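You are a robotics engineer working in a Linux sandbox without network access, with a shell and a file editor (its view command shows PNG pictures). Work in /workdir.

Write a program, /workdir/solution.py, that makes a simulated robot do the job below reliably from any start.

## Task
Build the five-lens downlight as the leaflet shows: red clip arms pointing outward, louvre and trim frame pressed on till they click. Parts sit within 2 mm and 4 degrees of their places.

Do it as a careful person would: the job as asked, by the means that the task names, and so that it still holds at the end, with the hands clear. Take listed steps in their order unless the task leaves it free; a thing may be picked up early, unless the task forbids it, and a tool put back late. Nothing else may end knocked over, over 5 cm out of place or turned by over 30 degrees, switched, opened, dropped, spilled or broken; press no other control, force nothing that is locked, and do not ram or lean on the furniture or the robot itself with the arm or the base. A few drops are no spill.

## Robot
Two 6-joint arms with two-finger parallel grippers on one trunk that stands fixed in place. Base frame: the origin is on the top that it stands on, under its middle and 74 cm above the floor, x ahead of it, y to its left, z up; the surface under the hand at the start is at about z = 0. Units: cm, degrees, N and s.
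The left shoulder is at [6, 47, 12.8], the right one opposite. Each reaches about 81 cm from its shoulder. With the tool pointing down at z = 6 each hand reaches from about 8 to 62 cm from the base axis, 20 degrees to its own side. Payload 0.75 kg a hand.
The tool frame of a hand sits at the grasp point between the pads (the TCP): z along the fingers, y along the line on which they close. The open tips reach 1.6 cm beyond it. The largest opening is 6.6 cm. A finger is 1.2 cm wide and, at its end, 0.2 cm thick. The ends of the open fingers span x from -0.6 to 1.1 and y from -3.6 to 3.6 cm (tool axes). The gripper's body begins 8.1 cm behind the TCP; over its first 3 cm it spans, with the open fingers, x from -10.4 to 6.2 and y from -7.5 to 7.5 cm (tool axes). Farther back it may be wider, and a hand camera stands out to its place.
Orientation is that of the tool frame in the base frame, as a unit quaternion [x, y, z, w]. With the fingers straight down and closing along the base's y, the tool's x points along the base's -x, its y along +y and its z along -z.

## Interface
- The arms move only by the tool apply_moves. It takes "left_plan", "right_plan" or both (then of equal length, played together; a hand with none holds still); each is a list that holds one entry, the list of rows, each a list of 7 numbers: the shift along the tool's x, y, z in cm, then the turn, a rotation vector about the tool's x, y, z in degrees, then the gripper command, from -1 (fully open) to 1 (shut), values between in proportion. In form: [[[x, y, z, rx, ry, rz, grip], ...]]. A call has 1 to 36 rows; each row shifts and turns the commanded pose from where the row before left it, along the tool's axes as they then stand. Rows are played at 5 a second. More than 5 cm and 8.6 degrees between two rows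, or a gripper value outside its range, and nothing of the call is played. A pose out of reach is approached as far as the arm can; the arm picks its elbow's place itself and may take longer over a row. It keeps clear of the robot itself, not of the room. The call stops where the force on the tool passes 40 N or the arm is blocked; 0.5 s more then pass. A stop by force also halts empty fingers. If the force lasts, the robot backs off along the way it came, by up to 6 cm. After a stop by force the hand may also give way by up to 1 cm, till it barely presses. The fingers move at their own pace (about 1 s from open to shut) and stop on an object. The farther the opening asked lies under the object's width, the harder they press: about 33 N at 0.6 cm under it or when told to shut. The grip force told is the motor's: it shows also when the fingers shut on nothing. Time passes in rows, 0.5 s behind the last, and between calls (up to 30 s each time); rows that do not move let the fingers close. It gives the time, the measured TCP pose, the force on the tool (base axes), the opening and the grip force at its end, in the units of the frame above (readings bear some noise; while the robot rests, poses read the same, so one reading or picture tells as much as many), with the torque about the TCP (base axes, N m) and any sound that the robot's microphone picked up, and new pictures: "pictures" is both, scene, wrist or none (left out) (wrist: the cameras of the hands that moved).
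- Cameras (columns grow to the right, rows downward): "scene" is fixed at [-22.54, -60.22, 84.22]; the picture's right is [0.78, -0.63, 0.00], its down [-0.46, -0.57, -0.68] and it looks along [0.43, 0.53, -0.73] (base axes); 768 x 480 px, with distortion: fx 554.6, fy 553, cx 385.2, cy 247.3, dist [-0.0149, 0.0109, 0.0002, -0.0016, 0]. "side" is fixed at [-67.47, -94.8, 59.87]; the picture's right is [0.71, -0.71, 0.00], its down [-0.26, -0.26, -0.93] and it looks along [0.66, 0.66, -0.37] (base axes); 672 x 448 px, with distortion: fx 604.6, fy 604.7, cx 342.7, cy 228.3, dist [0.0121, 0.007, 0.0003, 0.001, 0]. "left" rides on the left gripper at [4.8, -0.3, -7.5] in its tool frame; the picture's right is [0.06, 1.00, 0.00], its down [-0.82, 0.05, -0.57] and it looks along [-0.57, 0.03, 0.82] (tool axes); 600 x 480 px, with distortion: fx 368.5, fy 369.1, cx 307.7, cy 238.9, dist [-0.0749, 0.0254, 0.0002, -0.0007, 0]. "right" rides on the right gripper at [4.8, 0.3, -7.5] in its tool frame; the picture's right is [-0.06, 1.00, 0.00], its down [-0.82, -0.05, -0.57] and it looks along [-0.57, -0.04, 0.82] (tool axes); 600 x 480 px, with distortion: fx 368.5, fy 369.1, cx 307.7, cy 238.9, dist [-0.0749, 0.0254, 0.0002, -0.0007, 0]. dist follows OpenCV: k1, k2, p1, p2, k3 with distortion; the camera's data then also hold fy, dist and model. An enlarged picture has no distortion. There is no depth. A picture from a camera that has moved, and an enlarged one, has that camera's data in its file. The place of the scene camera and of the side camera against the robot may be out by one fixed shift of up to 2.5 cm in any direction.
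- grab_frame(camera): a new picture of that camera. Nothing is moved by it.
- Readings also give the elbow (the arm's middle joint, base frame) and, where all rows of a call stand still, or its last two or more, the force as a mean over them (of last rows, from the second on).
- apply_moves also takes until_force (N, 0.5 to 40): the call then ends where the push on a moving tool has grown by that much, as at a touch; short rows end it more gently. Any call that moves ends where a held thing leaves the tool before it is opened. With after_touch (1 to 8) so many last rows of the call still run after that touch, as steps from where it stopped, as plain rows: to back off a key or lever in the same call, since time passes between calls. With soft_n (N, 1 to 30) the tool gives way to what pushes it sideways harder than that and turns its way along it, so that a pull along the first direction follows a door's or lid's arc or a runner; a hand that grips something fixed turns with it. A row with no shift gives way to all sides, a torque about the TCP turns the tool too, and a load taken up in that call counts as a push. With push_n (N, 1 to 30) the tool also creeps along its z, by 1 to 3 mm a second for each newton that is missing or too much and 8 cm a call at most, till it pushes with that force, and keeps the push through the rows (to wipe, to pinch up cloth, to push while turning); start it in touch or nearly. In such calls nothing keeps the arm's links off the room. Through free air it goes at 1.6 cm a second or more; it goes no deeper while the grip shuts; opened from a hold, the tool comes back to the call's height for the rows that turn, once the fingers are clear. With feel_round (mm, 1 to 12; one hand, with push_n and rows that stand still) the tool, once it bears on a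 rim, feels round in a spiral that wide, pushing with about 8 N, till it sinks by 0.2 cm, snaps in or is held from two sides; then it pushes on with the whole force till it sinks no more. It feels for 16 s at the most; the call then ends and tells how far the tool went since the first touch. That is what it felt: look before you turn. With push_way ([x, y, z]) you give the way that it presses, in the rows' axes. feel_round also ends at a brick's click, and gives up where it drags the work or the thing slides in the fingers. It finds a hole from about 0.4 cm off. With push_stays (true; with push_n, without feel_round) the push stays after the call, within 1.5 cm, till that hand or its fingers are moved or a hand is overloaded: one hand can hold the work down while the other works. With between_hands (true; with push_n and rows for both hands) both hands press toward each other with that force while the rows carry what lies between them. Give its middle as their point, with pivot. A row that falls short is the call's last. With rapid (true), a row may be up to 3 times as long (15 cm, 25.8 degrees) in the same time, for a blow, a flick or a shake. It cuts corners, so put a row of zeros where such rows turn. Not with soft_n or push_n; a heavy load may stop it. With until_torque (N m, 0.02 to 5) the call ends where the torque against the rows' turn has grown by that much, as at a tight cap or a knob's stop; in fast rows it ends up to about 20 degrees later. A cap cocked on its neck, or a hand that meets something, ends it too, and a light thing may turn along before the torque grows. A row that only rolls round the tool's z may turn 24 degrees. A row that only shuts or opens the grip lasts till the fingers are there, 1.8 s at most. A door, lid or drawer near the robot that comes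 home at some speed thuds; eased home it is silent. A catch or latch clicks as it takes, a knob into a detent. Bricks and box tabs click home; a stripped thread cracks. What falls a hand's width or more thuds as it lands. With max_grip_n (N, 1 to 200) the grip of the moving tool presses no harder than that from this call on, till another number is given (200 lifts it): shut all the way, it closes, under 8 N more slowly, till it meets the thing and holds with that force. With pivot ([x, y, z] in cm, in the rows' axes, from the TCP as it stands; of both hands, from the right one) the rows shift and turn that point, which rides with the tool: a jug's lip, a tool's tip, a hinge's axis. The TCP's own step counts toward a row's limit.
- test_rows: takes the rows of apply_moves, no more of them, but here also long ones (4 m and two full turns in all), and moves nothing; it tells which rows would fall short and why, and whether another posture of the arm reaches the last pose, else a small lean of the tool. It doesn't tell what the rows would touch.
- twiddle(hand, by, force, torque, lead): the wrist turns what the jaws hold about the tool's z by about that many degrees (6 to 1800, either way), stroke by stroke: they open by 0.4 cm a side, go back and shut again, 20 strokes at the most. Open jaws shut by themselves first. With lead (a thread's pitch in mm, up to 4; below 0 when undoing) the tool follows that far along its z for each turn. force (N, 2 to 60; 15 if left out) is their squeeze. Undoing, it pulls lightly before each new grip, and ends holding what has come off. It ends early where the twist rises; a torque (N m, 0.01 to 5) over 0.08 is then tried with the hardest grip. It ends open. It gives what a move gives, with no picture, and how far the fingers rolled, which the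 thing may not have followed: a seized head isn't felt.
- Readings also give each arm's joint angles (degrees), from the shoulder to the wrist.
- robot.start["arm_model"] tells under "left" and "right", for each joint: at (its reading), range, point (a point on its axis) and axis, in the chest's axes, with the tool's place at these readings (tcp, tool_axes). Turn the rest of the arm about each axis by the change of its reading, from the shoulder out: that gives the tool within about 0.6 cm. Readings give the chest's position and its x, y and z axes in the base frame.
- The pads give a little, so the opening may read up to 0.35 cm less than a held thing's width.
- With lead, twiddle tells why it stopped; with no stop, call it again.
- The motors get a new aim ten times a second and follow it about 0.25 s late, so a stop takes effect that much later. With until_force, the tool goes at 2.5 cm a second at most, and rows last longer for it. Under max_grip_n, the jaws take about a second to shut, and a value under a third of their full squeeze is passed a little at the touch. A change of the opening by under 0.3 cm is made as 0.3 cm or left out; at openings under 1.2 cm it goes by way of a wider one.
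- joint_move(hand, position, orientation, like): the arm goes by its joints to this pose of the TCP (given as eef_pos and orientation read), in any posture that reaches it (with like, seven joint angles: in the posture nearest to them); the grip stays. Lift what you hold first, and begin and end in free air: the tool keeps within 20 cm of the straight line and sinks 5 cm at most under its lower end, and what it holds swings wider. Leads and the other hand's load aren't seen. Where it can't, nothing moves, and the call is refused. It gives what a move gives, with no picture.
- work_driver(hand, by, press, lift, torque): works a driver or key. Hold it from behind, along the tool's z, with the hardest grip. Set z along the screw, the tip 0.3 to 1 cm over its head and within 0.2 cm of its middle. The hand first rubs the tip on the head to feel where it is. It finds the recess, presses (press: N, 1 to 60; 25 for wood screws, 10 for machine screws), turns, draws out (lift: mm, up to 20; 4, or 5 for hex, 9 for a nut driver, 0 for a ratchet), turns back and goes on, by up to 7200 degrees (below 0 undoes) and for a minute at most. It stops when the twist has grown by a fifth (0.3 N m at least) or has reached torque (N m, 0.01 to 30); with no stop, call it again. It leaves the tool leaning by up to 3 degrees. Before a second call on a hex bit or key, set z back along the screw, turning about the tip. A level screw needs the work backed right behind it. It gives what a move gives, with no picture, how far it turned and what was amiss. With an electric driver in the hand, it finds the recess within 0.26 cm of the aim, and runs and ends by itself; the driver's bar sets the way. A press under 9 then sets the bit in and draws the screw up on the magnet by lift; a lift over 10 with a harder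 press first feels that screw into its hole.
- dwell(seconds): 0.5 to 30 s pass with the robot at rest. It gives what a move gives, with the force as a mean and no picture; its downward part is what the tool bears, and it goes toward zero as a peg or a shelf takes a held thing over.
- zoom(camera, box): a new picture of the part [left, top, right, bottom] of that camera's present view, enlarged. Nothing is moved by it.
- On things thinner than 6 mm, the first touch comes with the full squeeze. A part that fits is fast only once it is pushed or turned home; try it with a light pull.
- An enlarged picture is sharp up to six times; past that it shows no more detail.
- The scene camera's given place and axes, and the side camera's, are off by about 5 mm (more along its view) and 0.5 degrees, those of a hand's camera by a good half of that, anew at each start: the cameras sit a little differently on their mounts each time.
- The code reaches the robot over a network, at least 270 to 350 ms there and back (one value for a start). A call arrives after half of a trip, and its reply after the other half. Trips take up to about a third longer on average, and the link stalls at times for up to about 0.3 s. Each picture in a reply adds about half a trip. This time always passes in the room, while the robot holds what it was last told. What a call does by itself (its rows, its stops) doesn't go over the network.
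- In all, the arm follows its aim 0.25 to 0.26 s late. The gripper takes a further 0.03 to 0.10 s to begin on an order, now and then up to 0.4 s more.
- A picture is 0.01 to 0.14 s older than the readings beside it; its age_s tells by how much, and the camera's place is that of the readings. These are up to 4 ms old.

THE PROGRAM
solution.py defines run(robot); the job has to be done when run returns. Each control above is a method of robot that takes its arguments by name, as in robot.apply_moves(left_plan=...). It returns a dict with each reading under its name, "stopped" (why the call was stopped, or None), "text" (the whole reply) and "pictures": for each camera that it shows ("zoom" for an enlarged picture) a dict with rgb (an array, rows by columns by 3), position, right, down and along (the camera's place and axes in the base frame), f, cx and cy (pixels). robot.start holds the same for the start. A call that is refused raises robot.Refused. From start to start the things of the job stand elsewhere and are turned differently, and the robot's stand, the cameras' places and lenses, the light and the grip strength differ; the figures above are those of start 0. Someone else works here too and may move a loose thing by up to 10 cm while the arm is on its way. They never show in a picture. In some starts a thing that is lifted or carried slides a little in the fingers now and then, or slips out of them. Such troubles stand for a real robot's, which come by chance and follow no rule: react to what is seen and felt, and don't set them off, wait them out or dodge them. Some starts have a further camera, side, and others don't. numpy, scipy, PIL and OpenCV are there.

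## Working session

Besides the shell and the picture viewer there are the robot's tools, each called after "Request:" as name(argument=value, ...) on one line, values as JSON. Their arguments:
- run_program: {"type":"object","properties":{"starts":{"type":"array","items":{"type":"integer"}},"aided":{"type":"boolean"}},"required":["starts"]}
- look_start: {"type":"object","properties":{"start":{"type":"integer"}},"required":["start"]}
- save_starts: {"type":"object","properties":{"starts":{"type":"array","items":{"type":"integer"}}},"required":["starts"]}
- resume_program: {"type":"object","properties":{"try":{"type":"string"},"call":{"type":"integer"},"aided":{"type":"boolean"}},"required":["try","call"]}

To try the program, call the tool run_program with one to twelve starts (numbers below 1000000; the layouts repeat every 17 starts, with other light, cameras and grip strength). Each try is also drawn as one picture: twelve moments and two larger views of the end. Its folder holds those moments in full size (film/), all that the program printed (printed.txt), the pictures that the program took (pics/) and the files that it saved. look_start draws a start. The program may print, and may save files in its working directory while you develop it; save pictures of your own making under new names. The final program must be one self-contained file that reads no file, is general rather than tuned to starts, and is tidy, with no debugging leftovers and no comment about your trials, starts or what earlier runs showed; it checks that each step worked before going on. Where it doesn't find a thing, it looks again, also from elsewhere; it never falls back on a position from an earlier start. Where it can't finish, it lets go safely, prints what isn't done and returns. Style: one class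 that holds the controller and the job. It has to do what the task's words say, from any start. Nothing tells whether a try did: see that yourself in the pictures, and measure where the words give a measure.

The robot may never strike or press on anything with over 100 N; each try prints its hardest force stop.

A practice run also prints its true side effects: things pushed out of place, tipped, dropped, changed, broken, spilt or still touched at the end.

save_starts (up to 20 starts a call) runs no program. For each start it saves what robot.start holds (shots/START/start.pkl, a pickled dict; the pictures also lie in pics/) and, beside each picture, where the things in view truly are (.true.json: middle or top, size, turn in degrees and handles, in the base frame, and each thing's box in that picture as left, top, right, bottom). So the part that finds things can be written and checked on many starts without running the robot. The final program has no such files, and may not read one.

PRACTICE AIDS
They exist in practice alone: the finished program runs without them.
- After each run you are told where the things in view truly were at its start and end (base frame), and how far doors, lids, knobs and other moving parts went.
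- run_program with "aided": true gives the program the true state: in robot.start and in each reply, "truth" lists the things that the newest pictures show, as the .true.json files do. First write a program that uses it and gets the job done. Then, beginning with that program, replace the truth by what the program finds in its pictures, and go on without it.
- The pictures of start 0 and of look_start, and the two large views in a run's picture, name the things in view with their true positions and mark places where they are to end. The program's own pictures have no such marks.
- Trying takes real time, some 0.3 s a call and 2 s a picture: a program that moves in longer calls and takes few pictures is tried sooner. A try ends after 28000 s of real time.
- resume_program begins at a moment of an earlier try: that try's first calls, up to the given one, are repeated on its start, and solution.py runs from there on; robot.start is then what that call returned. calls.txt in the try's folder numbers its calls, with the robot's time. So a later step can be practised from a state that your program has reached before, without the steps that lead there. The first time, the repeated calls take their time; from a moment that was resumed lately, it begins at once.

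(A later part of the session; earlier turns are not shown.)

```bash
cd /workdir; cat dev/src/f_sight.py; cat dev/lib.py; cat dev/mk.sh; cat dev/sub.py
```

```text
    # ---- seeing

    def grab(self, hand):
        """A picture from a hand's camera, with the readings that go with it."""
        self.play(hand, [], pictures="wrist")
        return self.state["pictures"][hand]

    def calibrate(self, hand):
        """Find from the look of the fingertips where the camera sits on the hand."""
        picture = self.grab(hand)
        mount, gap = inv(self.pose(hand)) @ camera_pose(picture), self.gap(hand)
        view = masked(make_view(picture, mount), [finger_corners(gap, side, 3.2, 7.2) for side in SIDES])
        guesses = variants(view, np.eye(4), depths=np.linspace(-0.09, 0.09, 7))
        fingers = finger_shape(gap, 0.05)
        found = locate(view, fingers, guesses, 27, keep=5, spread=(1.0, 0.7))
        found = fit(view, fingers, found.pose, spread=(1.0, 0.7))
        self.mount[hand] = inv(found.pose) @ mount if found.support > 0.5 else mount
        self.log("calibrate", round(found.support, 2), seen_from(np.eye(4), found.pose))
        return found.support > 0.8

    def view(self, hand, picture, load=False):
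        """A hand's picture without what the robot hides.  With load, the fingertips and
        what they hold stay in."""
        pose, gap, part = self.pose(hand), self.gap(hand), self.held[hand]
        view = make_view(picture, pose @ self.mount[hand])
        view = masked(view, [carry(pose, finger_corners(gap + wider, side, low, 7.2)) for side in SIDES
                             for wider, low in ((0, 3 * load), (1, 3), (3, 4))], 3)
        if part and not load:
            view = masked(view, [carry(pose @ part.in_hand, shape_of(part.kind).corners)], 7)
        return view

    def look(self, hand):
        return self.view(hand, self.grab(hand))

    def holder(self):
        return next((hand for hand in HANDS if self.held[hand]), None)

    def known(self, kind):
        """The things of a kind that are known and not yet fitted."""
        return [thing for thing in self.things if thing.kind == kind and thing.seat is None]

    def assembly(self):
        return [thing for thing in self.things if thing.kind == "body" or thing.seat is not None]

    def shape(self, thing):
        return self.product if thing.kind == "body" else shape_of(thing.kind)

    def neighbours(self, thing):
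        """Shapes and poses of the things that may show beside or in front of a thing."""
        return [(self.shape(other), other.pose) for other in self.things
                if other is not thing and other.seat is None and other.kind != "leaflet"
                and other not in self.held.values() and norm((other.pose - thing.pose)[:2, 3])
                < self.shape(other).high[0] + self.shape(thing).high[0] + 2]

    def note(self, kind, pose, thing=None):
        """Record where a thing is.  What is fitted to the body goes with it."""
        if thing is None and kind not in SMALL:
            thing = self.body if kind == "body" else next(iter(self.known(kind)), None)
        thing = thing or Thing(kind, pose)
        if thing not in self.things:
            self.things.append(thing)
        thing.pose = pose
        if kind == "body":
            for part in self.things:
                if part.seat is not None:
                    part.pose = pose @ part.seat
        return thing

    def level(self, hand, fits):
        """Learn a hand's joint offsets from fits of things that lie flat on the table."""
        doubt = self.doubt[hand] + np.diag([0.05, 0.1, 0.1, 0.25, 0.25, 0.2]) ** 2
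        rates, change = jacobian(hand, self.joints(hand)), np.zeros(6)
        for found in fits:
            lever = (found.pose - self.pose(hand))[:3, 3]
            effect = np.vstack([rates[2] + np.radians(np.cross(rates[3:].T, lever)[:, 2]), rates[3:5]])
            flat = standing(*found.pose[:2, 3], heading_of(found.pose))
            miss = between(found.pose, flat)[2:5] - effect @ change
            noise = 4 * found.covariance[2:5, 2:5] + np.diag([0.15, 0.8, 0.8]) ** 2
            weight = inv(effect @ doubt @ effect.T + noise)
            if miss @ weight @ miss < 16:
                gain = doubt @ effect.T @ weight
                change, doubt = change + gain @ miss, doubt - gain @ effect @ doubt
        self.doubt[hand] = doubt
        self.offsets[hand], self.aim[hand] = self.offsets[hand] + change, self.aim[hand] + change

    def find_leaflet(self, view, guesses):
        found = locate(view, shape_of("leaflet"), guesses, 27, keep=5, spread=(3, 2))
        if found.support > 0.5 and found.share > 0.2:
            self.note("leaflet", grounded(view, found.pose, 0.0))

    def table_view(self, hand, picture, spare=0.0):
        """A hand's picture without the robot and the leaflet, which is taken larger by the share spare."""
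        solids = [box(-1, 1, -1, 1, -1, 1) * 0.8 * ball[3] + ball[:3] for ball in MAST_BALLS[:10]]
        solids += [carry(leaflet.pose, shape_of("leaflet").corners * (1 + spare)) for leaflet in self.known("leaflet")]
        return masked(self.view(hand, picture), solids)

    def sight(self, view, kind, kit=None, height=0.0):
        """The best fit of a long thing, where it is known to be or anywhere else, or None."""
        shape = self.product if kind == "body" else shape_of(kind)
        under = [] if kit is None else [(shape_of("kit"), kit)]
        facing = [np.ones(3), -np.ones(3)] if kind == "kit" or kind in TOPPLED else [self.body.pose[:3, X]]
        fits = find_long(view, shape, kit, under, height, facing)
        for thing in self.known(kind):
            fits = [found for found in fits if found.support * found.share > thing.evidence - 0.15
                    or norm((found.pose - thing.pose)[:2, 3]) < 14]
            found = locate(view, shape, variants(view, thing.pose, (-2, 0, 2)), 21, under, keep=2, spread=(1.0, 2.0))
            if found.support > 0.65 and found.share > (0.15 if kind == "kit" else 0.45):
                fits.append(found)
        return max(fits, key=lambda found: found.support + 0.2 * found.share, default=None)

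    def sight_fallen(self, view, kind):
        """The kind and the fit of a long thing, which may have toppled."""
        best = self.sight(view, kind)
        least = max(best.support + 0.03, 0.7) if best else 0.7
        for other in [other for other in TOPPLED if upright(other) == kind and kind in self.fallen]:
            found = self.sight(view, other)
            if found and found.support > least:
                kind, best, least = other, found, found.support + 0.03
        return kind, best

    def take_stock(self, hand):
        """Look through a hand's camera and bring the list of things up to date.  Returns
        those that were seen."""
        picture = self.grab(hand)
        view, before = self.table_view(hand, picture, 0.1), self.pose(hand)
        taken = [upright(thing.kind) for thing in self.things if thing.seat is not None or thing in self.held.values()]
        fits = [self.sight_fallen(view, kind) for kind in ("kit", "body", "carrier", "louvre", "trim")
                if kind not in taken]
        fits = {kind: found for kind, found in fits if found}
        self.level(hand, fits.values())
        seen = []
        for kind, found in fits.items():
            pose = self.pose(hand) @ inv(before) @ found.pose
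            if kind == "body" and self.body.seen_by:
                if norm(between(self.body.pose, pose) / [1, 1, 2, 9, 9, 4]) < 2.5:
                    pose = self.body.pose
                else:
                    self.body.seen_by = None
            self.things = [thing for thing in self.things if thing.kind == kind or upright(thing.kind) != upright(kind)]
            self.fallen.discard(kind)
            seen.append(self.note(kind, pose))
            seen[-1].evidence = max(found.support * found.share, seen[-1].evidence - 0.03)

        view = self.view(hand, picture)
        for leaflet in self.known("leaflet"):
            if shows(view, carry(leaflet.pose, np.linspace([0, -21, 0], [0, 21, 0], 20))).mean() > 0.4:
                self.find_leaflet(view, variants(view, leaflet.pose, (-4, 0, 4), slides=(-3, 0, 3)))
        view = self.table_view(hand, picture)
        kit = next((thing.pose for thing in self.known("kit")), None)
        under = [] if kit is None else [(shape_of("kit"), kit)]
        if "board" not in taken:
            found = self.sight(view, "board", kit, 1.5)
            seen += [self.note("board", found.pose)] if found else []
        view = masked(view, [carry(part.pose, shape_of(part.kind).corners) for part in self.assembly()
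                             if not self.carried(part)], 2)
        for kind in SMALL:
            seen += self.note_small(view, kind, kit, under) if self.free_seats(kind) else []
        for thing in list(self.things):
            if thing.kind in SEATS and thing.seat is None and thing not in seen + list(self.held.values()):
                if shows(view, carry(thing.pose, part_balls(thing.kind)[:, None, :3]
                                     + box(-1, 1, -1, 1, 0, 0)).reshape(-1, 3)).mean() > 0.9:
                    self.things.remove(thing)
        return seen

    def note_small(self, view, kind, kit, under):
        """Record the loose lenses or clips that a view shows, and return them."""
        large = [thing for thing in self.things if thing.kind not in (kind, "kit", "leaflet", "lens")
                 or thing.seat is not None]
        seen = []
        for score, mark in spot(view, MARKS[kind][0], [0], 24, kit):
            x, y = mark[:2, 3]
            covered = any((planes @ inv(thing.pose) @ [x, y, thing.pose[2, 3] + 0.1, 1]).max() < 0.3
                          for thing in large if not self.carried(thing)
                          for planes in bounds_of(thing.kind))
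            if score < 0.35 or covered:
                continue
            on_kit = kit is not None and np.all(np.abs(inv(kit) @ [x, y, 0, 1])[:2] < shape_of("kit").high[:2])
            found = find_small(view, kind, (x, y, 0.6 * on_kit), under)
            if found.support < {"lens": 0.66, "clip": 0.5}[kind] or found.share < 0.7:
                continue
            distance = {thing: norm(mark_of(kind, thing.pose) - mark_of(kind, found.pose))
                        for thing in self.known(kind) if thing not in self.held.values()}
            if all(distance[thing] > 1.5 for thing in seen):
                near = [thing for thing in distance if distance[thing] < 3.5 and thing not in seen]
                seen.append(self.note(kind, found.pose, min(near, key=distance.get, default=None)))
        return seen

    def track(self, view, thing, reach=15, steady=False):
        """Fit a thing close to where it is expected.  With steady, its height is well known."""
        guesses = variants(view, thing.pose, (-2, 0, 2), (0,) if steady else (-0.03, 0, 0.03))
        swing = 0.7 if thing.kind == "lens" else 2.0 if steady else 3.0  # a lens's outline hides its tilt
        found = locate(view, self.shape(thing), guesses, reach, self.neighbours(thing), keep=2,
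                       spread=(1.0, swing), firm=np.array([0, 0, 0.2]) if steady else None)
        self.log("  track", thing.kind, round(found.support, 2), seen_from(thing.pose, found.pose))
        if (found.support < (0.38 if thing is self.body else 0.45)
                or steady and abs((found.pose - thing.pose)[2, 3]) > 0.9):
            raise Setback(f"the {thing.kind} is not where it was")
        return found.pose

    def dropped(self, hand):
        return self.held[hand] and self.gap(hand) < WIDTH[self.held[hand].kind] - 0.6

    def check_hold(self, hand, picture, strict=True, margin=0.18):
        """See how the hand holds its part.  Returns whether the part has slid in the fingers, which
        is believed if it makes the picture match better by margin."""
        part, pose = self.held[hand], self.pose(hand)
        if self.dropped(hand):
            raise Setback(f"the {part.kind} is not in the fingers")
        view, shape, before = self.view(hand, picture, load=True), self.shape(part), pose @ part.in_hand
        others = [(finger_shape(max(self.gap(hand), WIDTH[part.kind]) + 0.08, 9), pose)] + [
            (self.shape(thing), thing.pose) for thing in self.things
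            if thing is not part and thing.seat is None and norm((thing.pose - pose)[:2, 3]) < 40]
        found = kept = fit(view, shape, before, others, reaches=(3, 2), spread=(0.01, 0.1))
        if kept.support < 0.88 - margin:
            found = find_held(view, part, shape, pose, others)
            self.log("    refit", round(found.support, 2), seen_from(before, found.pose))
            if found.support < kept.support + min(margin, 0.5 * kept.support):
                found = kept
        self.log("  hold", round(kept.support, 2), round(found.support, 2), seen_from(before, found.pose))
        if found.support < (0.22 if part.kind == "lens" else 0.45):
            part.misses += 1
            if strict:
                raise Setback(f"the {part.kind} is not seen in the fingers")
            return False
        part.in_hand = inv(pose) @ found.pose
        return norm(between(before, found.pose) / [1, 1, 1, 10, 10, 10]) > 0.15

    # ---- searching

    def vantages(self, hand, target, distance, steep=10, across=False):
        """Hand poses from which the camera sees the pose target, the most convenient first.
        The line of sight should be steep degrees off the vertical.  With across, the target's
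        length should lie across the picture, above the fingertips."""
        angles = np.array(list(product(range(0, 360, 15), (-5, 10, 20, 30, 40, 50, 60))), float)
        slant = target @ turn(Z, angles[:, 0]) @ turn(Y, angles[:, 1])
        poses = slant @ shift(z=distance) @ turn(Y, -12 if across else -20) @ shift(-4.4, 0, -9.15)
        joints = posture(hand, poses)
        room = self.arm_room(hand, joints, self.load_balls(hand), floor=4.0)
        sight = carry(slant, np.array([[0, 0, z] for z in np.linspace(4, distance, 12)]))
        hidden = (norm(sight[:, :, None] - MAST_BALLS[:, :3], axis=-1) < MAST_BALLS[:, 3]).any((1, 2))
        cost = (np.abs(np.nan_to_num(joints) - self.joints(hand)).max(1) / 6 + 40 * hidden
                + np.abs(angles[:, 1] - steep) * (1 + (steep > 30)) - 2 * np.minimum(room, 4)
                + across * 60 * np.cos(np.radians(angles[:, 0])) ** 2)
        return [poses[i] for i in np.argsort(cost) if room[i] > 1]

    def face(self, hand, target, distance, steep=10, across=False, anew=False):
        """Bring a hand's camera to where it sees target.  Returns whether that worked."""
        self.make_way_for(hand)
        if not self.held[hand]:
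            self.opening[hand] = FULL_GAP
        poses = [pose for pose in self.vantages(hand, target, distance, steep, across)
                 if not anew or norm(between(self.pose(hand), pose)[3:]) > 22]
        return any(self.travel(hand, pose) for pose in poses[:3])

    def hints(self, kinds):
        """Places where the scene camera shows something like these parts."""
        for hand in HANDS:
            self.park(hand)
        picture = self.robot.grab_frame(camera="scene")["pictures"]["scene"]
        view, places = make_view(picture, camera_pose(picture)), []
        kit = next((thing.pose for thing in self.known("kit")), None)
        for kind in kinds:
            shape, headings = (MARKS[kind][0], [0]) if kind in SMALL else (shape_of(kind), np.arange(0, 180, 6))
            spots = [pose[:2, 3] for score, pose in spot(view, shape, headings, 20, kit) if score > 0.3]
            places += [place for place in spots if self.clearance(np.array([[*place, 1, 0]]), floor=-9) > 4][:3]
        return places

    def missing(self, wanted):
        there = [upright(thing.kind) for thing in self.things if thing.seat is None]
        return [kind for kind in dict.fromkeys(wanted) if there.count(kind) < wanted.count(kind)]

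    def search(self, wanted, near=()):
        """Look until the wanted kinds of part are known: near the given places, where the
        scene camera hints, and then all over the table."""
        def places():
            yield from near
            yield from self.hints(self.missing(wanted))
            for side, x, y in product(SIDES, (45, 25, 5), (42, 24, 6)):
                yield np.array([x, side * y]) + self.random.uniform(-3, 3, 2)

        for x, y in places() if self.missing(wanted) else ():
            hand = min(HANDS, key=lambda hand: abs(SHOULDER[hand][Y] - y) + 30 * bool(self.held[hand]))
            if self.face(hand, shift(x, y), 34):
                self.take_stock(hand)
            if not self.missing(wanted):
                break
        return not self.missing(wanted)

    def survey(self):
        """Find the leaflet, calibrate both hands and look the table over."""
        picture = self.state["pictures"]["scene"]
        self.find_leaflet(make_view(picture, camera_pose(picture)), [
            standing(*place) for place in product(range(25, 60, 10), range(-20, 21, 10), range(-14, 15, 7))])
        for hand in HANDS:
            for pose in (PARKED[hand], shift(-4) @ PARKED[hand] @ turn(Z, 30), PARKED[hand] @ turn(Z, -30)):
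                self.travel(hand, pose)
                if self.calibrate(hand):
                    break
        self.look_round()

    def look_round(self):
        for hand, side in zip(HANDS[::-1], SIDES[::-1]):
            for x, y in ((34, 30), (14, 26), (8, 8), (30, 6)):
                if self.face(hand, shift(x, side * y), 42):
                    self.take_stock(hand)
import os;os.environ['OPENBLAS_NUM_THREADS']='1'
import glob,pickle,json,sys,time
exec(compile(''.join(open(_f).read() for _f in sorted(glob.glob('/workdir/dev/src/*.py'))),'/workdir/solution.py','exec'))
sys.path.insert(0,'/workdir/dev')
from mont import mont
np.set_printoptions(precision=2,suppress=True,linewidth=170)
NAMES={'narrow downlight body':'body','wide led board':'board','lens carrier':'carrier','cone lens':'lens','spring clip':'clip','glare louvre':'louvre','trim frame':'trim','leaflet':'leaflet','kitting board':'kit'}
def truth(s,cams=('scene','side','left','right')):
    seen={}
    for c in cams:
        try: L=json.load(open(f'/workdir/shots/{s}/pics/000_{c}.true.json'))
        except FileNotFoundError: continue
        for t in (L if isinstance(L,list) else L['things']):
            if t['name'] in NAMES: seen[(t['name'],tuple(t['centre']))]=dict(t,kind=NAMES[t['name']])
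    return list(seen.values())
def start(s): return pickle.load(open(f'/workdir/shots/{s}/start.pkl','rb'))
def draw(view,items,k=1,crop=None,gamma=.7):
    im=cv2.resize((255*(view.rgb.clip(0,255)/255)**gamma*np.where(view.free>0,1,.6)[...,None]).astype(np.uint8),None,fx=k,fy=k,interpolation=cv2.INTER_CUBIC);al=[]
    for n,(sh,pose,*o) in enumerate(items):
        e=outline(view,sh,pose,o[0] if o else ())
        if len(e.points)==0: continue
        px=project(view,carry(pose,e.points));al.append(px)
        for u in px: cv2.circle(im,tuple(int(round(16*v)) for v in(u+.5)*k-.5),10,[(255,0,255),(0,0,255),(255,128,0)][n%3],-1,cv2.LINE_AA,4)
    if crop and al:
        al=np.vstack(al);a=np.maximum((al.min(0)-crop)*k,0).astype(int);b=((al.max(0)+crop)*k).astype(int);im=im[a[1]:b[1],a[0]:b[0]]
    return im
def pinch(D,c):
    P=shift(*D[c+'_eef_pos']);P[:3,:3]=Rotation.from_quat(D[c+'_orientation']).as_matrix();return P@TOOL_TO_PINCH
def survey(s):
    D,L=pickle.load(open(f'/workdir/runs/015_start{s}/survey.pkl','rb'));T=[dict(t,kind=NAMES[t['name']]) for t in D['truth'] if t['name'] in NAMES]
    V=[]
    for tag,c,p,st in L:
        v=make_view(p,camera_pose(p));v.picture=p
        if c in HANDS: v=masked(v,[carry(pinch(st,c),finger_corners(6.6,g,0,7.2)) for g in SIDES],20)
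        v.cam=c;v.tag=tag;v.state=st;V.append(v)
    return T,V
def diag(view,sh,pose,others=(),k=4,crop=10,gamma=.6,size=600):
    e=outline(view,sh,pose,others);px=project(view,carry(pose,e.points));off,st=edge_offsets(view,e,px,2);f=st*np.exp(-off**2)
    a=np.maximum(px.min(0)-crop,0).astype(int);b=(px.max(0)+crop).astype(int);sub=view.rgb[a[1]:b[1],a[0]:b[0]];k=min(size/max(sub.shape[:2]),10)
    im=cv2.resize((255*(sub.clip(0,255)/255)**gamma).astype(np.uint8),None,fx=k,fy=k,interpolation=cv2.INTER_CUBIC)
    for u,g in zip(px,f): cv2.circle(im,tuple(int(round(16*v)) for v in(u-a+.5)*k-.5),18,(255,0,255) if g>.5 else (255,255,0) if g>.1 else (0,80,255),-1,cv2.LINE_AA,4)
    return im
from PIL import Image
def trace(run):
    R=glob.glob(f'/workdir/runs/{run}*')[0];shots,calls=pickle.load(open(R+'/trace.pkl','rb'))
    F=sorted([f for f in glob.glob(R+'/pics/*.png') if f.endswith(('left.png','right.png'))],key=lambda f:int(f.split('/')[-1].split('_')[0]))[-len(shots):]
    for s,f in zip(shots,F): s['file']=f
    return R,shots,calls
def shot(R,sh,load=False):
    """rebuild a Downlight and its view at a picture"""
    f=sh['file'];p=dict(sh['picture'],rgb=np.array(Image.open(f).convert('RGB')))
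    d=Downlight.__new__(Downlight);h=sh['hand'];d.things=[];d.held={k:None for k in HANDS};d.mount={h:sh['mount']};d.pose=lambda _:sh['pose'];d.gap=lambda _:sh['gap'];so=list(shape_of('body').solids)
    for t in sh['things']:
        t=dict(t);hd=t.pop('held');th=Thing(**t);d.things.append(th)
        if hd: d.held[h]=th
        if th.kind=='body': d.body=th
        if th.seat is not None: so+=[(carry(th.seat,c),k) for c,k in shape_of(th.kind).solids]
    d.product=make_shape(so,.15) if len(so)>len(shape_of('body').solids) else shape_of('body')
    return d,d.view(h,p,load),p
def show(run,ns,out='v/a.png',cols=3,scale=1,k=1):
    R,S,_=trace(run);ims=[]
    for sh in S:
        if sh['n'] in ns:
            d,v,p=shot(R,sh,True);h=d.held[sh['hand']]
            it=[(d.shape(t),sh['pose']@t.in_hand if t is h else t.pose) for t in d.things if t.seat is None and t.kind!='leaflet']
            im=draw(v,it,k);cv2.putText(im,str(sh['n']),(5,20),0,.7,(255,255,0),2);ims.append(im)
    mont(ims,out,cols,scale)
def truths(sh): return [dict(t,kind=NAMES[t['name']]) for t in (sh['truth'] or []) if t['name'] in NAMES]
def rebuild(s,sh):
    d=Downlight(SimpleNamespace(start=start(s%17)))
    for t in sh['things']:
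        t=dict(t);hd=t.pop('held');th=Thing(**t);d.things.append(th)
        if hd: d.held[sh['hand']]=th
        if th.kind=='body': d.body=th;d.site=th.pose
    d.product=assembled([t for t in d.things if t.seat is not None])
    return d
cd /workdir; cat dev/src/*.py dev/${1:-x_dev}.py > solution.py
if [ -n "$2" ]; then echo "CK='$(base64 -w0 $2)'" >> solution.py; else echo "CK=None" >> solution.py; fi
python3 -c "import solution"
def sub(f,*pairs):
    p='/workdir/dev/src/'+f.removesuffix('.py')+'.py';s=open(p).read()
    for a,b in zip(pairs[::2],pairs[1::2]):
        assert s.count(a)==1,(f,a,s.count(a));s=s.replace(a,b)
    open(p,'w').write(s)
```

```bash
cd /workdir; cat dev/src/c_vision.py dev/src/d_search.py; cat dev/x_dev.py; ls runs | tail -30
```

```text
# ----------------------------------------------------------------------- vision

OPPONENTS = np.array([[1, 1, 1], [-3, 6, -3], [3, 0, -3]], np.float32) / 3


def camera_pose(picture):
    axes = np.array([picture["right"], picture["down"], picture["along"]]).T
    camera = shift(*picture["position"])
    camera[:3, :3] = Rotation.from_matrix(axes).as_matrix()
    return camera


def make_view(picture, camera):
    """A picture with its camera's pose and a mask of the pixels that may be used."""
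    rgb = np.asarray(picture["rgb"], np.float32)
    free = np.zeros(rgb.shape[:2], np.uint8)
    free[3:-3, 3:-3] = 1
    soft = cv2.GaussianBlur(rgb, (0, 0), 2.2) @ OPPONENTS.T
    slopes = np.stack([cv2.Sobel(soft, -1, 1, 0), cv2.Sobel(soft, -1, 0, 1)], 2) / 8
    return SimpleNamespace(
        camera=camera, rgb=cv2.GaussianBlur(rgb, (0, 0), 0.7), free=free, classes=None,
        slopes=slopes / (norm(slopes, axis=(2, 3), keepdims=True) + 4),
        focal=np.array([picture["f"], picture.get("fy", picture["f"])]),
        centre=np.array([picture["cx"], picture["cy"]]), lens=picture.get("dist", np.zeros(5)))


def project(view, points):
    """Pixels of points in the base frame; those behind the camera fall far outside."""
    x, y, z = np.moveaxis((points - view.camera[:3, 3]) @ view.camera[:3, :3], -1, 0)
    z = np.maximum(z, 1e-3)
    x, y = x / z, y / z
    k1, k2, p1, p2 = view.lens[:4]
    r2 = np.minimum(x * x + y * y, 2.0)
    gain = 1 + k1 * r2 + k2 * r2 * r2
    flat = np.stack([x * gain + 2 * p1 * x * y + p2 * (r2 + 2 * x * x),
                     y * gain + 2 * p2 * x * y + p1 * (r2 + 2 * y * y)], -1)
    return np.clip(flat, -20, 20) * view.focal + view.centre


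def pixel_index(view, pixels):
    """Row and column of each pixel, held within the picture."""
    rows, columns = view.free.shape
    return (np.clip(pixels[..., 1] + 0.5, 0, rows - 1).astype(int),
            np.clip(pixels[..., 0] + 0.5, 0, columns - 1).astype(int))


def shows(view, points):
    return view.free[pixel_index(view, project(view, points))] > 0


def masked(view, solids, margin=4):
    """The view without the pixels that convex solids (corners in the base frame) cover."""
    free = view.free.copy()
    for corners in solids:
        points = np.linspace(corners[:, None], corners, 5).reshape(-1, 3)
        points = points[(points - view.camera[:3, 3]) @ view.camera[:3, 2] > 1]
        if len(points):
            hull = cv2.convexHull(project(view, points).round().astype(np.int32))
            cv2.fillConvexPoly(free, hull, 0)
            cv2.polylines(free, [hull], True, 0, 2 * margin)
    return SimpleNamespace(**{**vars(view), "free": free, "classes": None})


def outline(view, shape, pose, others=()):
    """The edge points of a shape that the view should show, with their steps in colour."""
    eye = view.camera[:3, 3]
    sight = shape.points - carry(inv(pose), eye[None])
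    first, second = ((normal * sight).sum(1) < 0 for normal in shape.normals)
    sharp = (shape.normals[0] * shape.normals[1]).sum(1) < 0.6
    index = np.flatnonzero((first != second) | (first & sharp))
    in_picture = shows(view, carry(pose, shape.points[index]))
    index = index[in_picture]
    rays = carry(pose, shape.points[index]) - eye
    across = np.cross(rays, shape.tangents[index] @ pose[:3, :3].T)
    broadside = norm(across, axis=1) > 0.2 * norm(rays, axis=1)
    across *= (norm(rays, axis=1) / (norm(across, axis=1) + 1e-9) / view.focal[0])[:, None]
    pairs = np.vstack([rays + across, rays - across])
    depth = np.full(len(pairs), np.inf)
    paint, shadow = np.full(len(pairs), GREEN), np.full(len(pairs), 18.0)
    for thing, where in [(shape, pose), *others]:
        reach, face = cast(thing, where, eye, pairs)
        nearer = reach < depth
        depth[nearer], face = reach[nearer], face[nearer]
        paint[nearer] = thing.colours[face]
        shadow[nearer] = 32 * (1 - np.maximum(thing.planes[face, :3] @ where[2, :3], 0))
    if norm(pose[:3, 3] - eye) > 27:  # from afar a lens is plain white
        paint[paint == GLASS] = WHITE
    step = np.subtract(*np.split(PALETTE[paint] - shadow[:, None], 2))
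    shown = np.abs(np.minimum(*np.split(depth, 2)) - 1) < 0.02
    keep = shown & broadside & (norm(step, axis=1) > 8)
    index, spots = index[keep], rays[keep] + eye
    pixels = project(view, spots)
    along = project(view, spots + 1e-3 * shape.tangents[index] @ pose[:3, :3].T) - pixels
    normal = along[:, ::-1] * [1, -1] / norm(along, axis=1)[:, None]
    normal *= np.sign(((project(view, spots + across[keep]) - pixels) * normal).sum(1))[:, None]
    # Close by, glass may look lighter or darker than its surroundings: a step of unknown sign.
    contrast = np.c_[step[keep] @ OPPONENTS.T, np.zeros(len(index))]
    unsure = (np.maximum(*np.split(paint, 2))[keep] == GLASS) & (np.abs(contrast[:, 0]) < 110)
    contrast[unsure, 3], contrast[unsure, 0] = 20 + 0.6 * np.abs(contrast[unsure, 0]), 0
    contrast[unsure & (norm(contrast[:, 1:3], axis=1) < 25), 1:3] = 0
    weight = np.clip(norm(contrast, axis=1) / 120, 0.2, 1)
    hue = contrast / norm(contrast, axis=1)[:, None]
    crosswise = np.abs(shape.tangents[index, X]) < 0.7  # these few alone fix a long part lengthwise
    weight[crosswise] *= np.clip(0.5 * weight[~crosswise].sum() / (weight[crosswise].sum() + 1), 1, 4)
    return SimpleNamespace(points=shape.points[index], normal=normal, share=in_picture.mean(),
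                           hue=hue[:, :3], unsigned=hue[:, 3], weight=weight)


def edge_offsets(view, edges, pixels, reach):
    """How far along its normal each expected edge is found, and how strong it is there."""
    span = np.arange(-reach - 1, reach + 1.01, 0.5)
    lines = (pixels[:, None] + edges.normal[:, None] * span[:, None]).astype(np.float32)
    profile = cv2.remap(view.rgb, lines, None, cv2.INTER_LINEAR, borderMode=cv2.BORDER_REPLICATE)
    slope = profile[:, 2:] - profile[:, :-2]
    size, hue = norm(slope, axis=2), slope @ OPPONENTS.T
    alike = (hue * edges.hue[:, None]).sum(2) >= 0.1 * norm(hue, axis=2) * (edges.unsigned == 0)[:, None]
    before, here, after = size[:, :-2], size[:, 1:-1], size[:, 2:]
    peak = (here >= after) & (here > before) & alike[:, 1:-1]
    peak &= view.free[pixel_index(view, lines[:, 2:-2])] > 0
    score = peak * np.sqrt(here) * np.exp(-(span[2:-2] / reach) ** 2)
    best = np.arange(len(score)), score.argmax(1)
    bend = before[best] - 2 * here[best] + after[best] - 1e-6
    offset = span[2:-2][best[1]] + 0.25 * np.clip((before[best] - after[best]) / bend, -1, 1)
    return offset, np.clip((here[best] - 2) / (1 + 0.08 * profile.mean((1, 2))), 0, 1) * peak[best]


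def fit(view, shape, pose, others=(), reaches=(7, 5, 4, 3, 2, 2), spread=(2.0, 4.0), firm=None):
    """Fit a pose to the picture's edges.  It strays from the given one by about spread
    (cm, degrees) where they say little, and along the vector firm by about that vector's
    length.  Support is the share of edges that were found."""
    start, prior = pose, np.diag(np.repeat(spread, 3) ** -2.0)
    if firm is not None:
        prior[:3, :3] += np.outer(firm, firm) / norm(firm) ** 4
    for reach in reaches:
        edges = outline(view, shape, pose, others)
        if len(edges.points) < 12:
            return SimpleNamespace(pose=start, support=0.0, share=0.0)
        spots = carry(pose, edges.points)
        pixels = project(view, spots)
        offset, strength = edge_offsets(view, edges, pixels, reach)
        slide = ((project(view, spots + 1e-4 * np.eye(3)[:, None]) - pixels) * edges.normal).sum(2).T
        rates = np.c_[slide, np.radians(np.cross(spots - pose[:3, 3], slide))] * 1e4
        step, home = np.zeros(6), between(pose, start)
        for tolerance in (1.0, 0.6, 0.4, 0.3, 0.3):
            miss = (offset - rates @ step) / (reach * tolerance)
            weight = edges.weight * strength / (1 + miss ** 2) ** 2 / reach
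            information = rates.T @ (rates * weight[:, None])
            step = np.linalg.solve(information + prior, rates.T @ (weight * offset) + prior @ home)
        pose = moved(pose, step)
    found = strength * np.exp(-(offset - rates @ step) ** 2)
    return SimpleNamespace(pose=pose, support=found @ edges.weight / edges.weight.sum(),
                           share=edges.share, covariance=inv(information + prior / 100))


def align(view, shape, pose, reach, others=(), firm=None):
    """Slide a pose across the picture, or square to the vector firm, by up to reach pixels, to
    where its edges match best.  Returns the score and the pose."""
    edges = outline(view, shape, pose, others)
    if len(edges.points) < 12:
        return -1.0, pose
    steps = np.array(list(product(range(-(reach // 3) * 3, reach + 1, 3), repeat=2)))
    some = np.linspace(0, len(edges.points) - 1, 120).astype(int)
    spots, weight = carry(pose, edges.points[some]), edges.weight[some]
    index = pixel_index(view, project(view, spots) + steps[:, None])
    slopes = np.einsum("snij,ni->snj", view.slopes[index], edges.normal[some])
    match = (slopes * edges.hue[some]).sum(2) + np.abs(slopes[..., 0]) * edges.unsigned[some]
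    match[view.free[index] == 0] = 0.1
    score = match @ weight / weight.sum() - 0.03 * (steps ** 2).sum(1) / reach ** 2
    middle, ways = spots.mean(0), null_space([view.camera[:3, Z] if firm is None else firm])
    rates = project(view, middle + 1e-3 * ways.T) - project(view, middle)
    slide = ways @ np.linalg.lstsq(rates.T * 1e3, steps[score.argmax()])[0]
    return score.max(), shift(*slide) @ pose


def variants(view, pose, headings=(0,), depths=(0,), slides=(0,)):
    """The pose turned, moved by shares of its distance from the camera, and slid lengthwise."""
    sight = pose[:3, 3] - view.camera[:3, 3]
    return [shift(*sight * depth) @ pose @ shift(slide) @ turn(Z, heading)
            for heading, depth, slide in product(headings, depths, slides)]


def locate(view, shape, guesses, reach, others=(), keep=3, **options):
    """The best fit that the most promising guesses lead to."""
    def merit(found):
        return found.support + 0.1 * found.share

    aligned = [align(view, shape, guess, reach, others, options.get("firm")) for guess in guesses]
    aligned.sort(key=lambda candidate: -candidate[0])
    best = max((fit(view, shape, pose, others, **options) for _, pose in aligned[:keep]), key=merit)
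    if shape.stations and 0.3 < best.support < 0.75:  # the fit may be out by one of five like stations
        rivals = [fit(view, shape, best.pose @ shift(side * PITCH), others, **options) for side in SIDES]
        best = max([best] + [found for found in rivals if found.support > best.support + 0.08], key=merit)
    return best


# ---------------------------------------------------------- searching the table

CELL = 0.3
UNSEEN = 0.55
TABLE_X, TABLE_Y = np.meshgrid(np.arange(-24, 68, CELL), np.arange(-66, 62, CELL), indexing="ij")


def colour_classes(view):
    """How much each pixel looks like each colour, with the green mat as white balance."""
    red, green, blue = np.moveaxis(view.rgb, -1, 0)
    mat = (green > 1.25 * red) & (green > 1.08 * blue) & (green > 40)
    balance = PALETTE[GREEN] / np.median(view.rgb[mat], 0) if mat.mean() > 0.01 else 1.0
    red, green, blue = np.moveaxis(view.rgb * np.float32(balance), -1, 0)
    light = (red + green + blue) / 3
    greenness = (green - np.maximum(red, blue)) / (light + 10)
    warmth = ((red + green) / 2 - blue) / (light + 10)
    redness = (red - green) / (light + 10)

    def ramp(value, start, end):
        return np.clip((value - start) / (end - start), 0, 1)

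    classes = np.zeros((len(PALETTE),) + light.shape, np.float32)
    classes[GREEN] = ramp(greenness, 0.06, 0.13) * ramp(light, 15, 30)
    plain = 1 - classes[GREEN]
    classes[WHITE] = plain * ramp(light, 125, 185) * ramp(warmth, 0.26, 0.16)
    classes[BLACK] = plain * ramp(light, 90, 55)
    classes[BEIGE] = ramp(warmth, 0.08, 0.16) * ramp(light, 95, 135) * ramp(redness, 0.4, 0.25)
    classes[YELLOW] = ramp(warmth, 0.14, 0.4) * ramp(light, 100, 140) * ramp(redness, 0.6, 0.4)
    classes[RED] = ramp(redness, 0.25, 0.55) * ramp((green - blue) / (light + 10), 0.5, 0.35)
    classes[GREY] = plain * ramp(light, 50, 75) * ramp(light, 200, 170) * ramp(np.abs(warmth), 0.18, 0.1)
    return classes


def classes_of(view):
    if view.classes is None:
        view.classes, view.maps = colour_classes(view), {}
        view.classes[:, view.free == 0] = UNSEEN
    return view.classes


def table_map(view, height):
    """The view's colour classes laid out on the table's grid, for things of that height.
    Cells that the view does not show hold a middling value."""
    classes, level = classes_of(view), round(height / 0.6)
    if level not in view.maps:
        grid = np.stack([TABLE_X, TABLE_Y, np.full(TABLE_X.shape, level * 0.6)], -1)
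        rows, columns = pixel_index(view, project(view, grid))
        view.maps[level] = np.ascontiguousarray(classes[:, rows, columns])
    return view.maps[level]


def template(shape):
    """Points on a shape's top by colour, and a ring of points on the ground round it."""
    size = (shape.high - shape.low)[:2]
    spacing = np.sqrt(size.prod() / 500)
    axes = [np.arange(low + spacing / 2, high, spacing) for low, high in zip(shape.low[:2], shape.high)]
    eye = np.array([0, 0, 500.0])
    rays = np.stack(np.meshgrid(*axes, [0.0]), -1).reshape(-1, 3) - eye
    reach, face = cast(shape, np.eye(4), eye, rays)
    hit = np.isfinite(reach)
    spots, colours = eye + rays[hit] * reach[hit, None], shape.colours[face[hit]]
    if BLACK in colours:  # little else shows of what lies under the louvre
        colours[colours == WHITE] = SHADE
    else:
        colours[colours == GLASS] = WHITE
    groups = {colour: spots[colours == colour] for colour in set(colours) - {STEEL, SHADE, GLASS}}
    groups = {colour: points[np.linspace(0, len(points) - 1, 37).astype(int)]
              for colour, points in groups.items() if len(points) > 8}
    circle = cone(1, 1, 0, 0)[:20, None, :2] * (0.45 + 0.01 * size.max())
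    rim = cv2.convexHull(np.float32(shape.corners[:, :2] + circle).reshape(-1, 2))[:, 0]
    rim = np.vstack([rim, rim[:1]])
    run = np.r_[0, np.cumsum(norm(np.diff(rim, axis=0), axis=1))]
    marks = np.linspace(0, run[-1], 36, endpoint=False)
    ring = np.c_[np.interp(marks, run, rim[:, 0]), np.interp(marks, run, rim[:, 1]), 0 * marks]
    return groups, ring, np.bincount(colours, minlength=len(PALETTE))[list(groups)].argmax()


def spot(view, shape, headings, count, kit=None, height=0.0):
    """The places (score, pose) where a shape's top and the ground round it match the view
    best.  The ground is the green mat, or the grey kitting board at the pose kit."""
    groups, ring, largest = template(shape)
    groups = {colour: points + [0, 0, height] for colour, points in groups.items()}
    main = list(groups)[largest]
    on_kit = 0.0
    if kit is not None:
        local = carry(inv(kit), np.stack([TABLE_X, TABLE_Y, 0 * TABLE_X], -1))
        on_kit = (np.abs(local) < shape_of("kit").high + 3).all(-1)
    levels = [table_map(view, z) for z in (0, height + shape.high[2])]
    ground = np.max([np.maximum(level[GREEN], level[GREY] * on_kit) for level in levels], 0)
    ground = ground.astype(np.float32)
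    width = int((shape.high - shape.low)[:2].min() / CELL)
    present = table_map(view, groups[main][:, 2].min())[main]
    likely = cv2.blur(np.float32((present > 0.4) & (present != np.float32(UNSEEN))), (width, width)) > 0.15
    likely &= cv2.blur(np.float32(ground > UNSEEN + 0.1), (2 * width + 6,) * 2) > 0.2
    stride = 1 + (width > 30) * 2
    likely[np.arange(likely.shape[0]) % stride > 0] = False
    likely[:, np.arange(likely.shape[1]) % stride > 0] = False
    cells = np.flatnonzero(likely)

    def mean_over(points, heading, layers):
        steps = np.round(carry(turn(Z, heading), points)[:, :2] / CELL).astype(int) @ [ground.shape[1], 1]
        return np.mean([layer.take(cells + step, mode="clip") for step, layer in zip(steps, layers)], 0)

    scores = np.zeros((len(headings), len(cells)))
    for row, heading in zip(scores, headings):
        inside = [mean_over(points, heading, [table_map(view, z)[colour] for z in points[:, 2]])
                  for colour, points in groups.items()]
        row[:] = (inside[largest] + np.mean(inside, 0)) / 2 * mean_over(ring, heading, [ground] * len(ring))
    x, y, best, found = TABLE_X.flat[cells], TABLE_Y.flat[cells], scores.max(0), []
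    while len(found) < count and best.max(initial=0) > 0.1:
        i = best.argmax()
        found.append((best[i], standing(x[i], y[i], headings[scores[:, i].argmax()], height)))
        best[np.hypot(x - x[i], y - y[i]) < max(2.0, 0.6 * shape.high[0])] = 0
    return found


def grounded(view, pose, height):
    """The pose slid along the line of sight to a height, and levelled."""
    eye = view.camera[:3, 3]
    x, y, _ = eye + (pose[:3, 3] - eye) * (eye[2] - height) / (eye[2] - pose[2, 3])
    return standing(x, y, heading_of(pose), height)


def colour_match(view, shape, pose):
    """How well the least matching colour on a shape's top shows in the view."""
    matches = []
    for colour, points in template(shape)[0].items():
        spots = carry(pose, points)
        rows, columns = pixel_index(view, project(view, spots[shows(view, spots)]))
        if len(rows) > 6:
            matches.append(classes_of(view)[colour, rows, columns].mean())
    return min(matches, default=0.0)


def find_long(view, shape, kit, others, height, facing):
    """Good fits of a long thing anywhere in the view.  Facing lists the directions along which
    its x axis may roughly lie."""
    fits = []
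    for score, pose in spot(view, shape, np.arange(0, 180, 6), 2, kit, height):
        if score > 0.3:
            cut = not shows(view, carry(pose, shape.corners * 1.15)).all()
            headings = [180 * (way @ pose[:3, X] < 0) for way in facing]
            guesses = variants(view, pose, headings, (-0.05, 0, 0.05), (-PITCH, 0, PITCH) if cut else (0,))
            fits.append(locate(view, shape, guesses, 9, others))
    return [found for found in fits if found.support > 0.6 and found.share > 0.45
            and abs(found.pose[2, 3] - height) < 4 and tilt_of(found.pose) < 12
            and colour_match(view, shape, found.pose) > 0.25]


# Small parts are first spotted by a mark: its shape, and where it is on the part.
MARKS = {"lens": (make_shape([(cone(1.1, 1.1, 1.5, 1.6), WHITE)]), (0, 0, 1.4)),
         "clip": (make_shape([(cone(0.65, 0.65, 0.5, 0.6), RED)]), (2.7, 0, 0.6))}
# How they may lie: the usual way first.
ATTITUDES = {"lens": [np.eye(4), turn(Y, 56)],
             "clip": [turn(Y, 31), turn(Y, 10), turn(X, 90), turn(X, -90)]}
# A lens that misses its seat may wedge askew in the hole or stay on top of the carrier.
ASTRAY = [turn(Z, np.arange(0, 360, 30)) @ shift(x, 0, z) @ turn(Y, tilt) @ shift(z=-0.8)
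          for x, z, tilt in ((-0.3, 1.4, 40), (-0.44, 1.48, 53))] + [[shift(x, 0, 0.96)] for x in (-1.1, 1.1)]


def mark_of(kind, pose):
    return carry(pose, np.array([MARKS[kind][1]]))[0, :2]


def find_small(view, kind, place, others=()):
    """The best fit of a lens or a clip whose mark is near place, a point on its ground."""
    best = None
    for attitude in ATTITUDES[kind]:
        lying = resting(kind, attitude)
        lying[:2, 3] -= mark_of(kind, lying)
        headings = np.arange(0, 360, 20 if tilt_of(attitude) else 360)
        found = locate(view, shape_of(kind), shift(*place) @ turn(Z, headings) @ lying, 9, others,
                       reaches=(5, 4, 3, 2, 2), spread=(0.7, 3))
        if best is None or found.support > best.support + 0.1:
            best = found
        if best.support > 0.85:
            break
    return best


def find_held(view, part, shape, hand, others):
    """The best fit of a part that may have slid or swung in the fingers of a hand at that pose."""
    before, step = hand @ part.in_hand, between(part.in_hand, squared(part.kind, part.in_hand))
    holds = [moved(part.in_hand, step * share) for share in ((0, 0.5, 1) if norm(step) > 6 else (0,))]
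    if part.kind == "lens":  # its outline tells too little about its tilt and distance
        sight = (before @ shift(z=1.4) - view.camera)[:3, 3]
        options = dict(spread=(0.4, 0.3), firm=0.01 * sight / norm(sight))
        across = np.cross(sight, hand[:3, Y]) / norm(sight)
        guesses = [shift(*across * x) @ hand @ hold for hold in holds for x in (-0.6, 0, 0.6)]
    else:
        options = dict(spread=(0.4, 3.0))
        guesses = [hand @ turn(Y, pitch) @ shift(x, 0, z) @ hold for hold in holds
                   for pitch, x, z in product((-20, -10, -4, 0, 4, 10, 20), (-1, 0, 1), (-0.5, 0, 0.4))]
    found = fit(view, shape, before, others, **options)
    if found.support > 0.72 and norm(between(before, found.pose)[:3]) < 0.15:
        return found
    return max(found, locate(view, shape, guesses, 15, others, keep=5, **options), key=lambda f: f.support)


import time, pickle
np.set_printoptions(precision=2,suppress=True,linewidth=190)
NAMES={'narrow downlight body':'body','wide led board':'board','lens carrier':'carrier','cone lens':'lens','spring clip':'clip','glare louvre':'louvre','trim frame':'trim','leaflet':'leaflet','kitting board':'kit'}
PROF=0
import ctypes
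cv2.setNumThreads(1)
class Spy:
    def __init__(s,robot): s.r=robot;s.n=0;s.start=robot.start;s.Refused=robot.Refused;s.d=None;s.calls=[]
    def __getattr__(s,k):
        def f(**kw):
            s.n+=1;o=getattr(s.r,k)(**kw);t=o.get('text','')
            s.calls.append((s.n,k,{a:b for a,b in o.items() if a!='pictures'},{h:s.d.aim[h].copy() for h in HANDS}))
            if k=='apply_moves' and (o['stopped'] or any(w in t.lower() for w in('sound','click','thud','out of reach','heard'))):
                s.d.log('REPLY',o['stopped'],[l[:150] for l in t.split('\n') if any(w in l.lower() for w in('sound','click','thud','reach','heard','stop'))])
            return o
        return f
def run(robot):
    spy=Spy(robot);d=Downlight(spy);spy.d=d;F=open('log.txt','w')
    def log(*w): print('%d %.0fs'%(spy.n,d.state.get('time_s',0)),*w,file=F,flush=True)
    d.log=log
    rec=d.recover
    def recover():
        import sys
        log('SETBACK',sys.exc_info()[1]);rec()
    d.recover=recover
    add=d.add
    def add2(kind):
        pickle.dump({k:v for k,v in vars(d).items() if k in('offsets','doubt','aim','aim_known','slack','opening','mount','last_seen','mislaid','balked','site')}|{'things':[dict(vars(t),held=[h for h in HANDS if d.held[h] is t]) for t in d.things]},open('ck_%d.pkl'%spy.n,'wb'));log('== add',kind);return add(kind)
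    d.add=add2
    grab=d.grab;shots=[]
    def grab2(hand):
        p=grab(hand);shots.append(dict(n=spy.n,hand=hand,pose=d.pose(hand),gap=d.gap(hand),mount=d.mount.get(hand),things=[dict(vars(t),held=t is d.held[hand]) for t in d.things],picture={k:v for k,v in p.items() if k!='rgb'},truth=d.state.get('truth')));return p
    d.grab=grab2
    if CK:
        import base64
        c=pickle.loads(base64.b64decode(CK));T=c.pop('things');c.pop('held',0);c.pop('product',0);vars(d).update(c);so=list(d.product.solids)
        for t in T:
            hs=t.pop('held',[]);t=Thing(**t);d.things.append(t)
            for h in hs: d.held[h]=t
            if t.kind=='body': d.body=t
            if t.seat is not None:
                t.seat=min((s@y for s in SEATS[t.kind] for y in symmetries(t.kind,True)),key=lambda s:norm(s-t.seat));so+=[(carry(t.seat,a),k) for a,k in shape_of(t.kind).solids]
        d.product=make_shape(so,.15);d.survey=lambda:None;se_=d.search;d.search=lambda *a:vars(d).pop("search");sub_=d.set_up_body
        def first(): d.set_up_body=sub_
        d.set_up_body=first
    if 'HOOK' in globals(): HOOK(d)
    import cProfile;pr=cProfile.Profile(time.process_time) if 0 else cProfile.Profile()
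    try: pr.runcall(d.build) if PROF else d.build()
    finally:
        PROF and pr.dump_stats('prof.bin')
        log('cpu %.0f'%time.process_time());pickle.dump((shots,spy.calls),open('trace.pkl','wb'))
032_start65
032_start66
032_start68
033_start69
033_start71
033_start72
033_start73
033_start74
033_start75
033_start76
033_start77
033_start78
033_start79
033_start80
033_start81
034_start77
035_start77
036_start77
037_start82
037_start83
037_start84
037_start85
037_start86
037_start88
037_start89
037_start90
037_start91
037_start92
037_start93
037_start94
```

```bash
cd /workdir; cat runs/037_start85/log.txt | cut -c1-220 | tail -80; cat runs/037_start85/printed.txt | tail -20
```

```text
53 170s   hold 0.57 0.72 [-0.02  0.02 -0.02 -0.56  0.    0.16]
56 180s   hold 0.75 0.75 [-0.   -0.    0.   -0.01  0.01 -0.  ]
69 203s   track body 0.78 [-0.24  0.03  0.08  0.28  0.53  0.42]
69 203s == add board
69 203s fetch board left 0.6 [21.46 24.3   1.74]
74 214s   track body 0.82 [ 0.12 -0.39 -0.06  0.22 -0.98  2.08]
78 219s grasp [ 0.    0.   -0.42  0.    0.    0.  ]
86 234s   track board 0.87 [-0.06 -0.05 -0.05  0.54  0.28 -0.02]
89 238s   track board 0.83 [-0.01 -0.04 -0.01  0.27 -0.02  0.11]
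98 251s     refit 0.81 [-0.03 -0.02 -0.03 -0.42  0.1  -0.12]
98 251s   hold 0.77 0.81 [-0.03 -0.02 -0.03 -0.42  0.1  -0.12]
98 251s in hand [ 0.23  0.03 -0.61  0.42 -0.42  0.12] 2.49
101 258s   hold 0.8 0.8 [-0.  0.  0. -0.  0. -0.]
101 258s   track body 0.82 [ 0.15 -0.32  0.05 -0.75 -0.8  -0.05]
103 261s   hold 0.84 0.84 [-0.   -0.    0.   -0.   -0.01 -0.02]
103 261s   track body 0.79 [-0.04 -0.02  0.05  0.46  0.45  0.21]
105 265s   hold 0.85 0.85 [-0.   -0.    0.   -0.   -0.01 -0.  ]
105 265s   track body 0.8 [ 0.09 -0.04  0.02 -0.15  0.25 -0.15]
105 265s two sides [ 0.09 -0.04  0.02 -0.15  0.25 -0.15]
110 272s   hold 0.8 0.8 [-0.  0. -0. -0. -0. -0.]
110 272s entry [-0.03  0.01 -1.51 -0.02 -0.16 -0.13]
117 281s     refit 0.71 [ 0.03  0.    0.04  0.04 -0.13 -0.  ]
117 281s   hold 0.71 0.71 [-0.  0. -0. -0. -0. -0.]
117 281s lowered [-0.04  0.03  0.61 -0.4   0.08 -0.1 ]
123 293s inspect 0.77
123 293s judge board 0.89 1.0 [-0.04  0.    0.06  0.45  0.67 -0.04]
123 293s == add carrier
123 293s fetch carrier right 50.2 [ -3.08 -23.25  -0.44]
128 303s   track carrier 0.94 [-0.54 -0.43  0.57  1.11  0.39 -0.35]
133 313s grasp [ 5.55  0.    0.35  0.   30.    0.  ]
137 321s   track carrier 0.89 [-0.09  0.06 -0.01 -0.08  0.13 -0.01]
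138 321s REPLY None ["right hand out of reach, approached as far as the arm can: row 2 (row 2: the arm would meet the robot's body; short by 1.1 cm and 0.0 degrees)"]
138 323s SETBACK the arm was stopped
139 326s == add carrier
145 339s inspect 0.78
145 339s judge carrier 0.24 1.0 [-0.11 -0.05 -0.06  3.29 -2.95  0.46]
145 339s    stray 0.29 [ 0.74 -0.15 -0.17  6.19 -0.73  0.34]
148 344s inspect 0.77
148 344s judge carrier 0.26 1.0 [-0.1  -0.09 -0.12  2.83 -2.61  0.1 ]
148 344s    stray 0.34 [ 0.27 -0.01  0.22  3.61  2.   -0.98]
148 344s fetch carrier right 52.5 [ -2.45 -23.42   0.  ]
158 364s grasp [ 5.55  0.    0.35  0.   30.    0.  ]
168 380s   track carrier 0.89 [-0.05  0.08 -0.04  0.15  0.06 -0.12]
169 380s REPLY None ["right hand out of reach, approached as far as the arm can: row 2 (row 2: the arm would meet the robot's body; short by 1.1 cm and 1.0 degrees)"]
169 382s SETBACK the arm was stopped
170 384s == add carrier
170 384s fetch carrier right 62.5 [ -2.5  -23.53   0.  ]
175 389s grasp [ 5.55  0.    0.35  0.   30.    0.  ]
183 402s   track carrier 0.9 [ 0.01  0.09 -0.02 -0.32  0.02 -0.19]
184 402s REPLY None ["right hand out of reach, approached as far as the arm can: row 2 (row 2: the arm would meet the robot's body; short by 1.1 cm and 0.0 degrees)"]
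184 404s SETBACK the arm was stopped
185 407s == add carrier
185 407s fetch carrier right 62.8 [ -2.5  -23.55   0.  ]
194 422s grasp [ 5.55  0.    0.35  0.   30.    0.  ]
200 432s   track carrier 0.89 [-0.03  0.17 -0.02 -0.05  0.11 -0.22]
209 444s   track carrier 0.89 [-0.04  0.02 -0.04  0.05 -0.04  0.06]
214 450s REPLY None ["right hand out of reach, approached as far as the arm can: row 1 (row 1: the arm would meet the robot's body; short by 0.4 cm and 1.0 degrees)"]
214 451s SETBACK the arm was stopped
242 523s == add carrier
242 523s fetch carrier right 49.6 [ -3.18 -23.91  -0.26]
252 546s grasp [ 5.55  0.    0.35  0.   30.    0.  ]
260 559s   track carrier 0.89 [-0.12 -0.   -0.02  0.04  0.2  -0.07]
265 566s   track carrier 0.89 [-0.04  0.03 -0.06 -0.03 -0.03 -0.08]
266 566s REPLY None ["right hand out of reach, approached as far as the arm can: row 1 (row 1: the arm would meet the robot's body; short by 0.3 cm and 1.0 degrees)"]
267 567s REPLY None ["right hand out of reach, approached as far as the arm can: row 1 (row 1: the arm would meet the robot's body; short by 0.8 cm and 1.0 degrees)"]
267 568s SETBACK the arm was stopped
268 571s == add carrier
268 571s fetch carrier right 52.3 [ -2.43 -23.42  -0.15]
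273 576s grasp [-0.38  0.    0.46  0.   50.    0.  ]
277 586s   track carrier 0.88 [-0.11  0.02 -0.01 -0.07  0.07 -0.05]
279 588s   track carrier 0.81 [ 0.    0.04 -0.02 -0.03 -0.06  0.1 ]
285 595s REPLY stopped in row 2 (right hand): the force on the tool passed its limit at 46 N (the readings are from after the stop); the commanded pose is now the measured one ['stops so far: 1, the hardest at 46 N', 'st
285 596s SETBACK the arm was stopped
286 600s == add carrier
286 600s fetch carrier right 55.3 [ -2.41 -23.42  -0.1 ]
291 604s grasp [ 5.55  0.    0.35  0.   30.    0.  ]
295 612s   track carrier 0.89 [-0.04  0.09 -0.04 -0.13  0.03 -0.09]
296 612s REPLY None ["right hand out of reach, approached as far as the arm can: row 2 (row 2: the arm would meet the robot's body; short by 1.0 cm and 0.0 degrees)", 'stops so far: 1, the hardest at 46 N']
296 614s SETBACK the arm was stopped
300 625s cpu 159
Setback: the arm was stopped.
Setback: the arm was stopped.
Setback: the arm was stopped.
Setback: the arm was stopped.
Setback: the arm was stopped.
Setback: the arm was stopped.
Setback: the arm was stopped.
Not done: carrier, lens, lens, lens, lens, lens, clip, clip, louvre, trim
```

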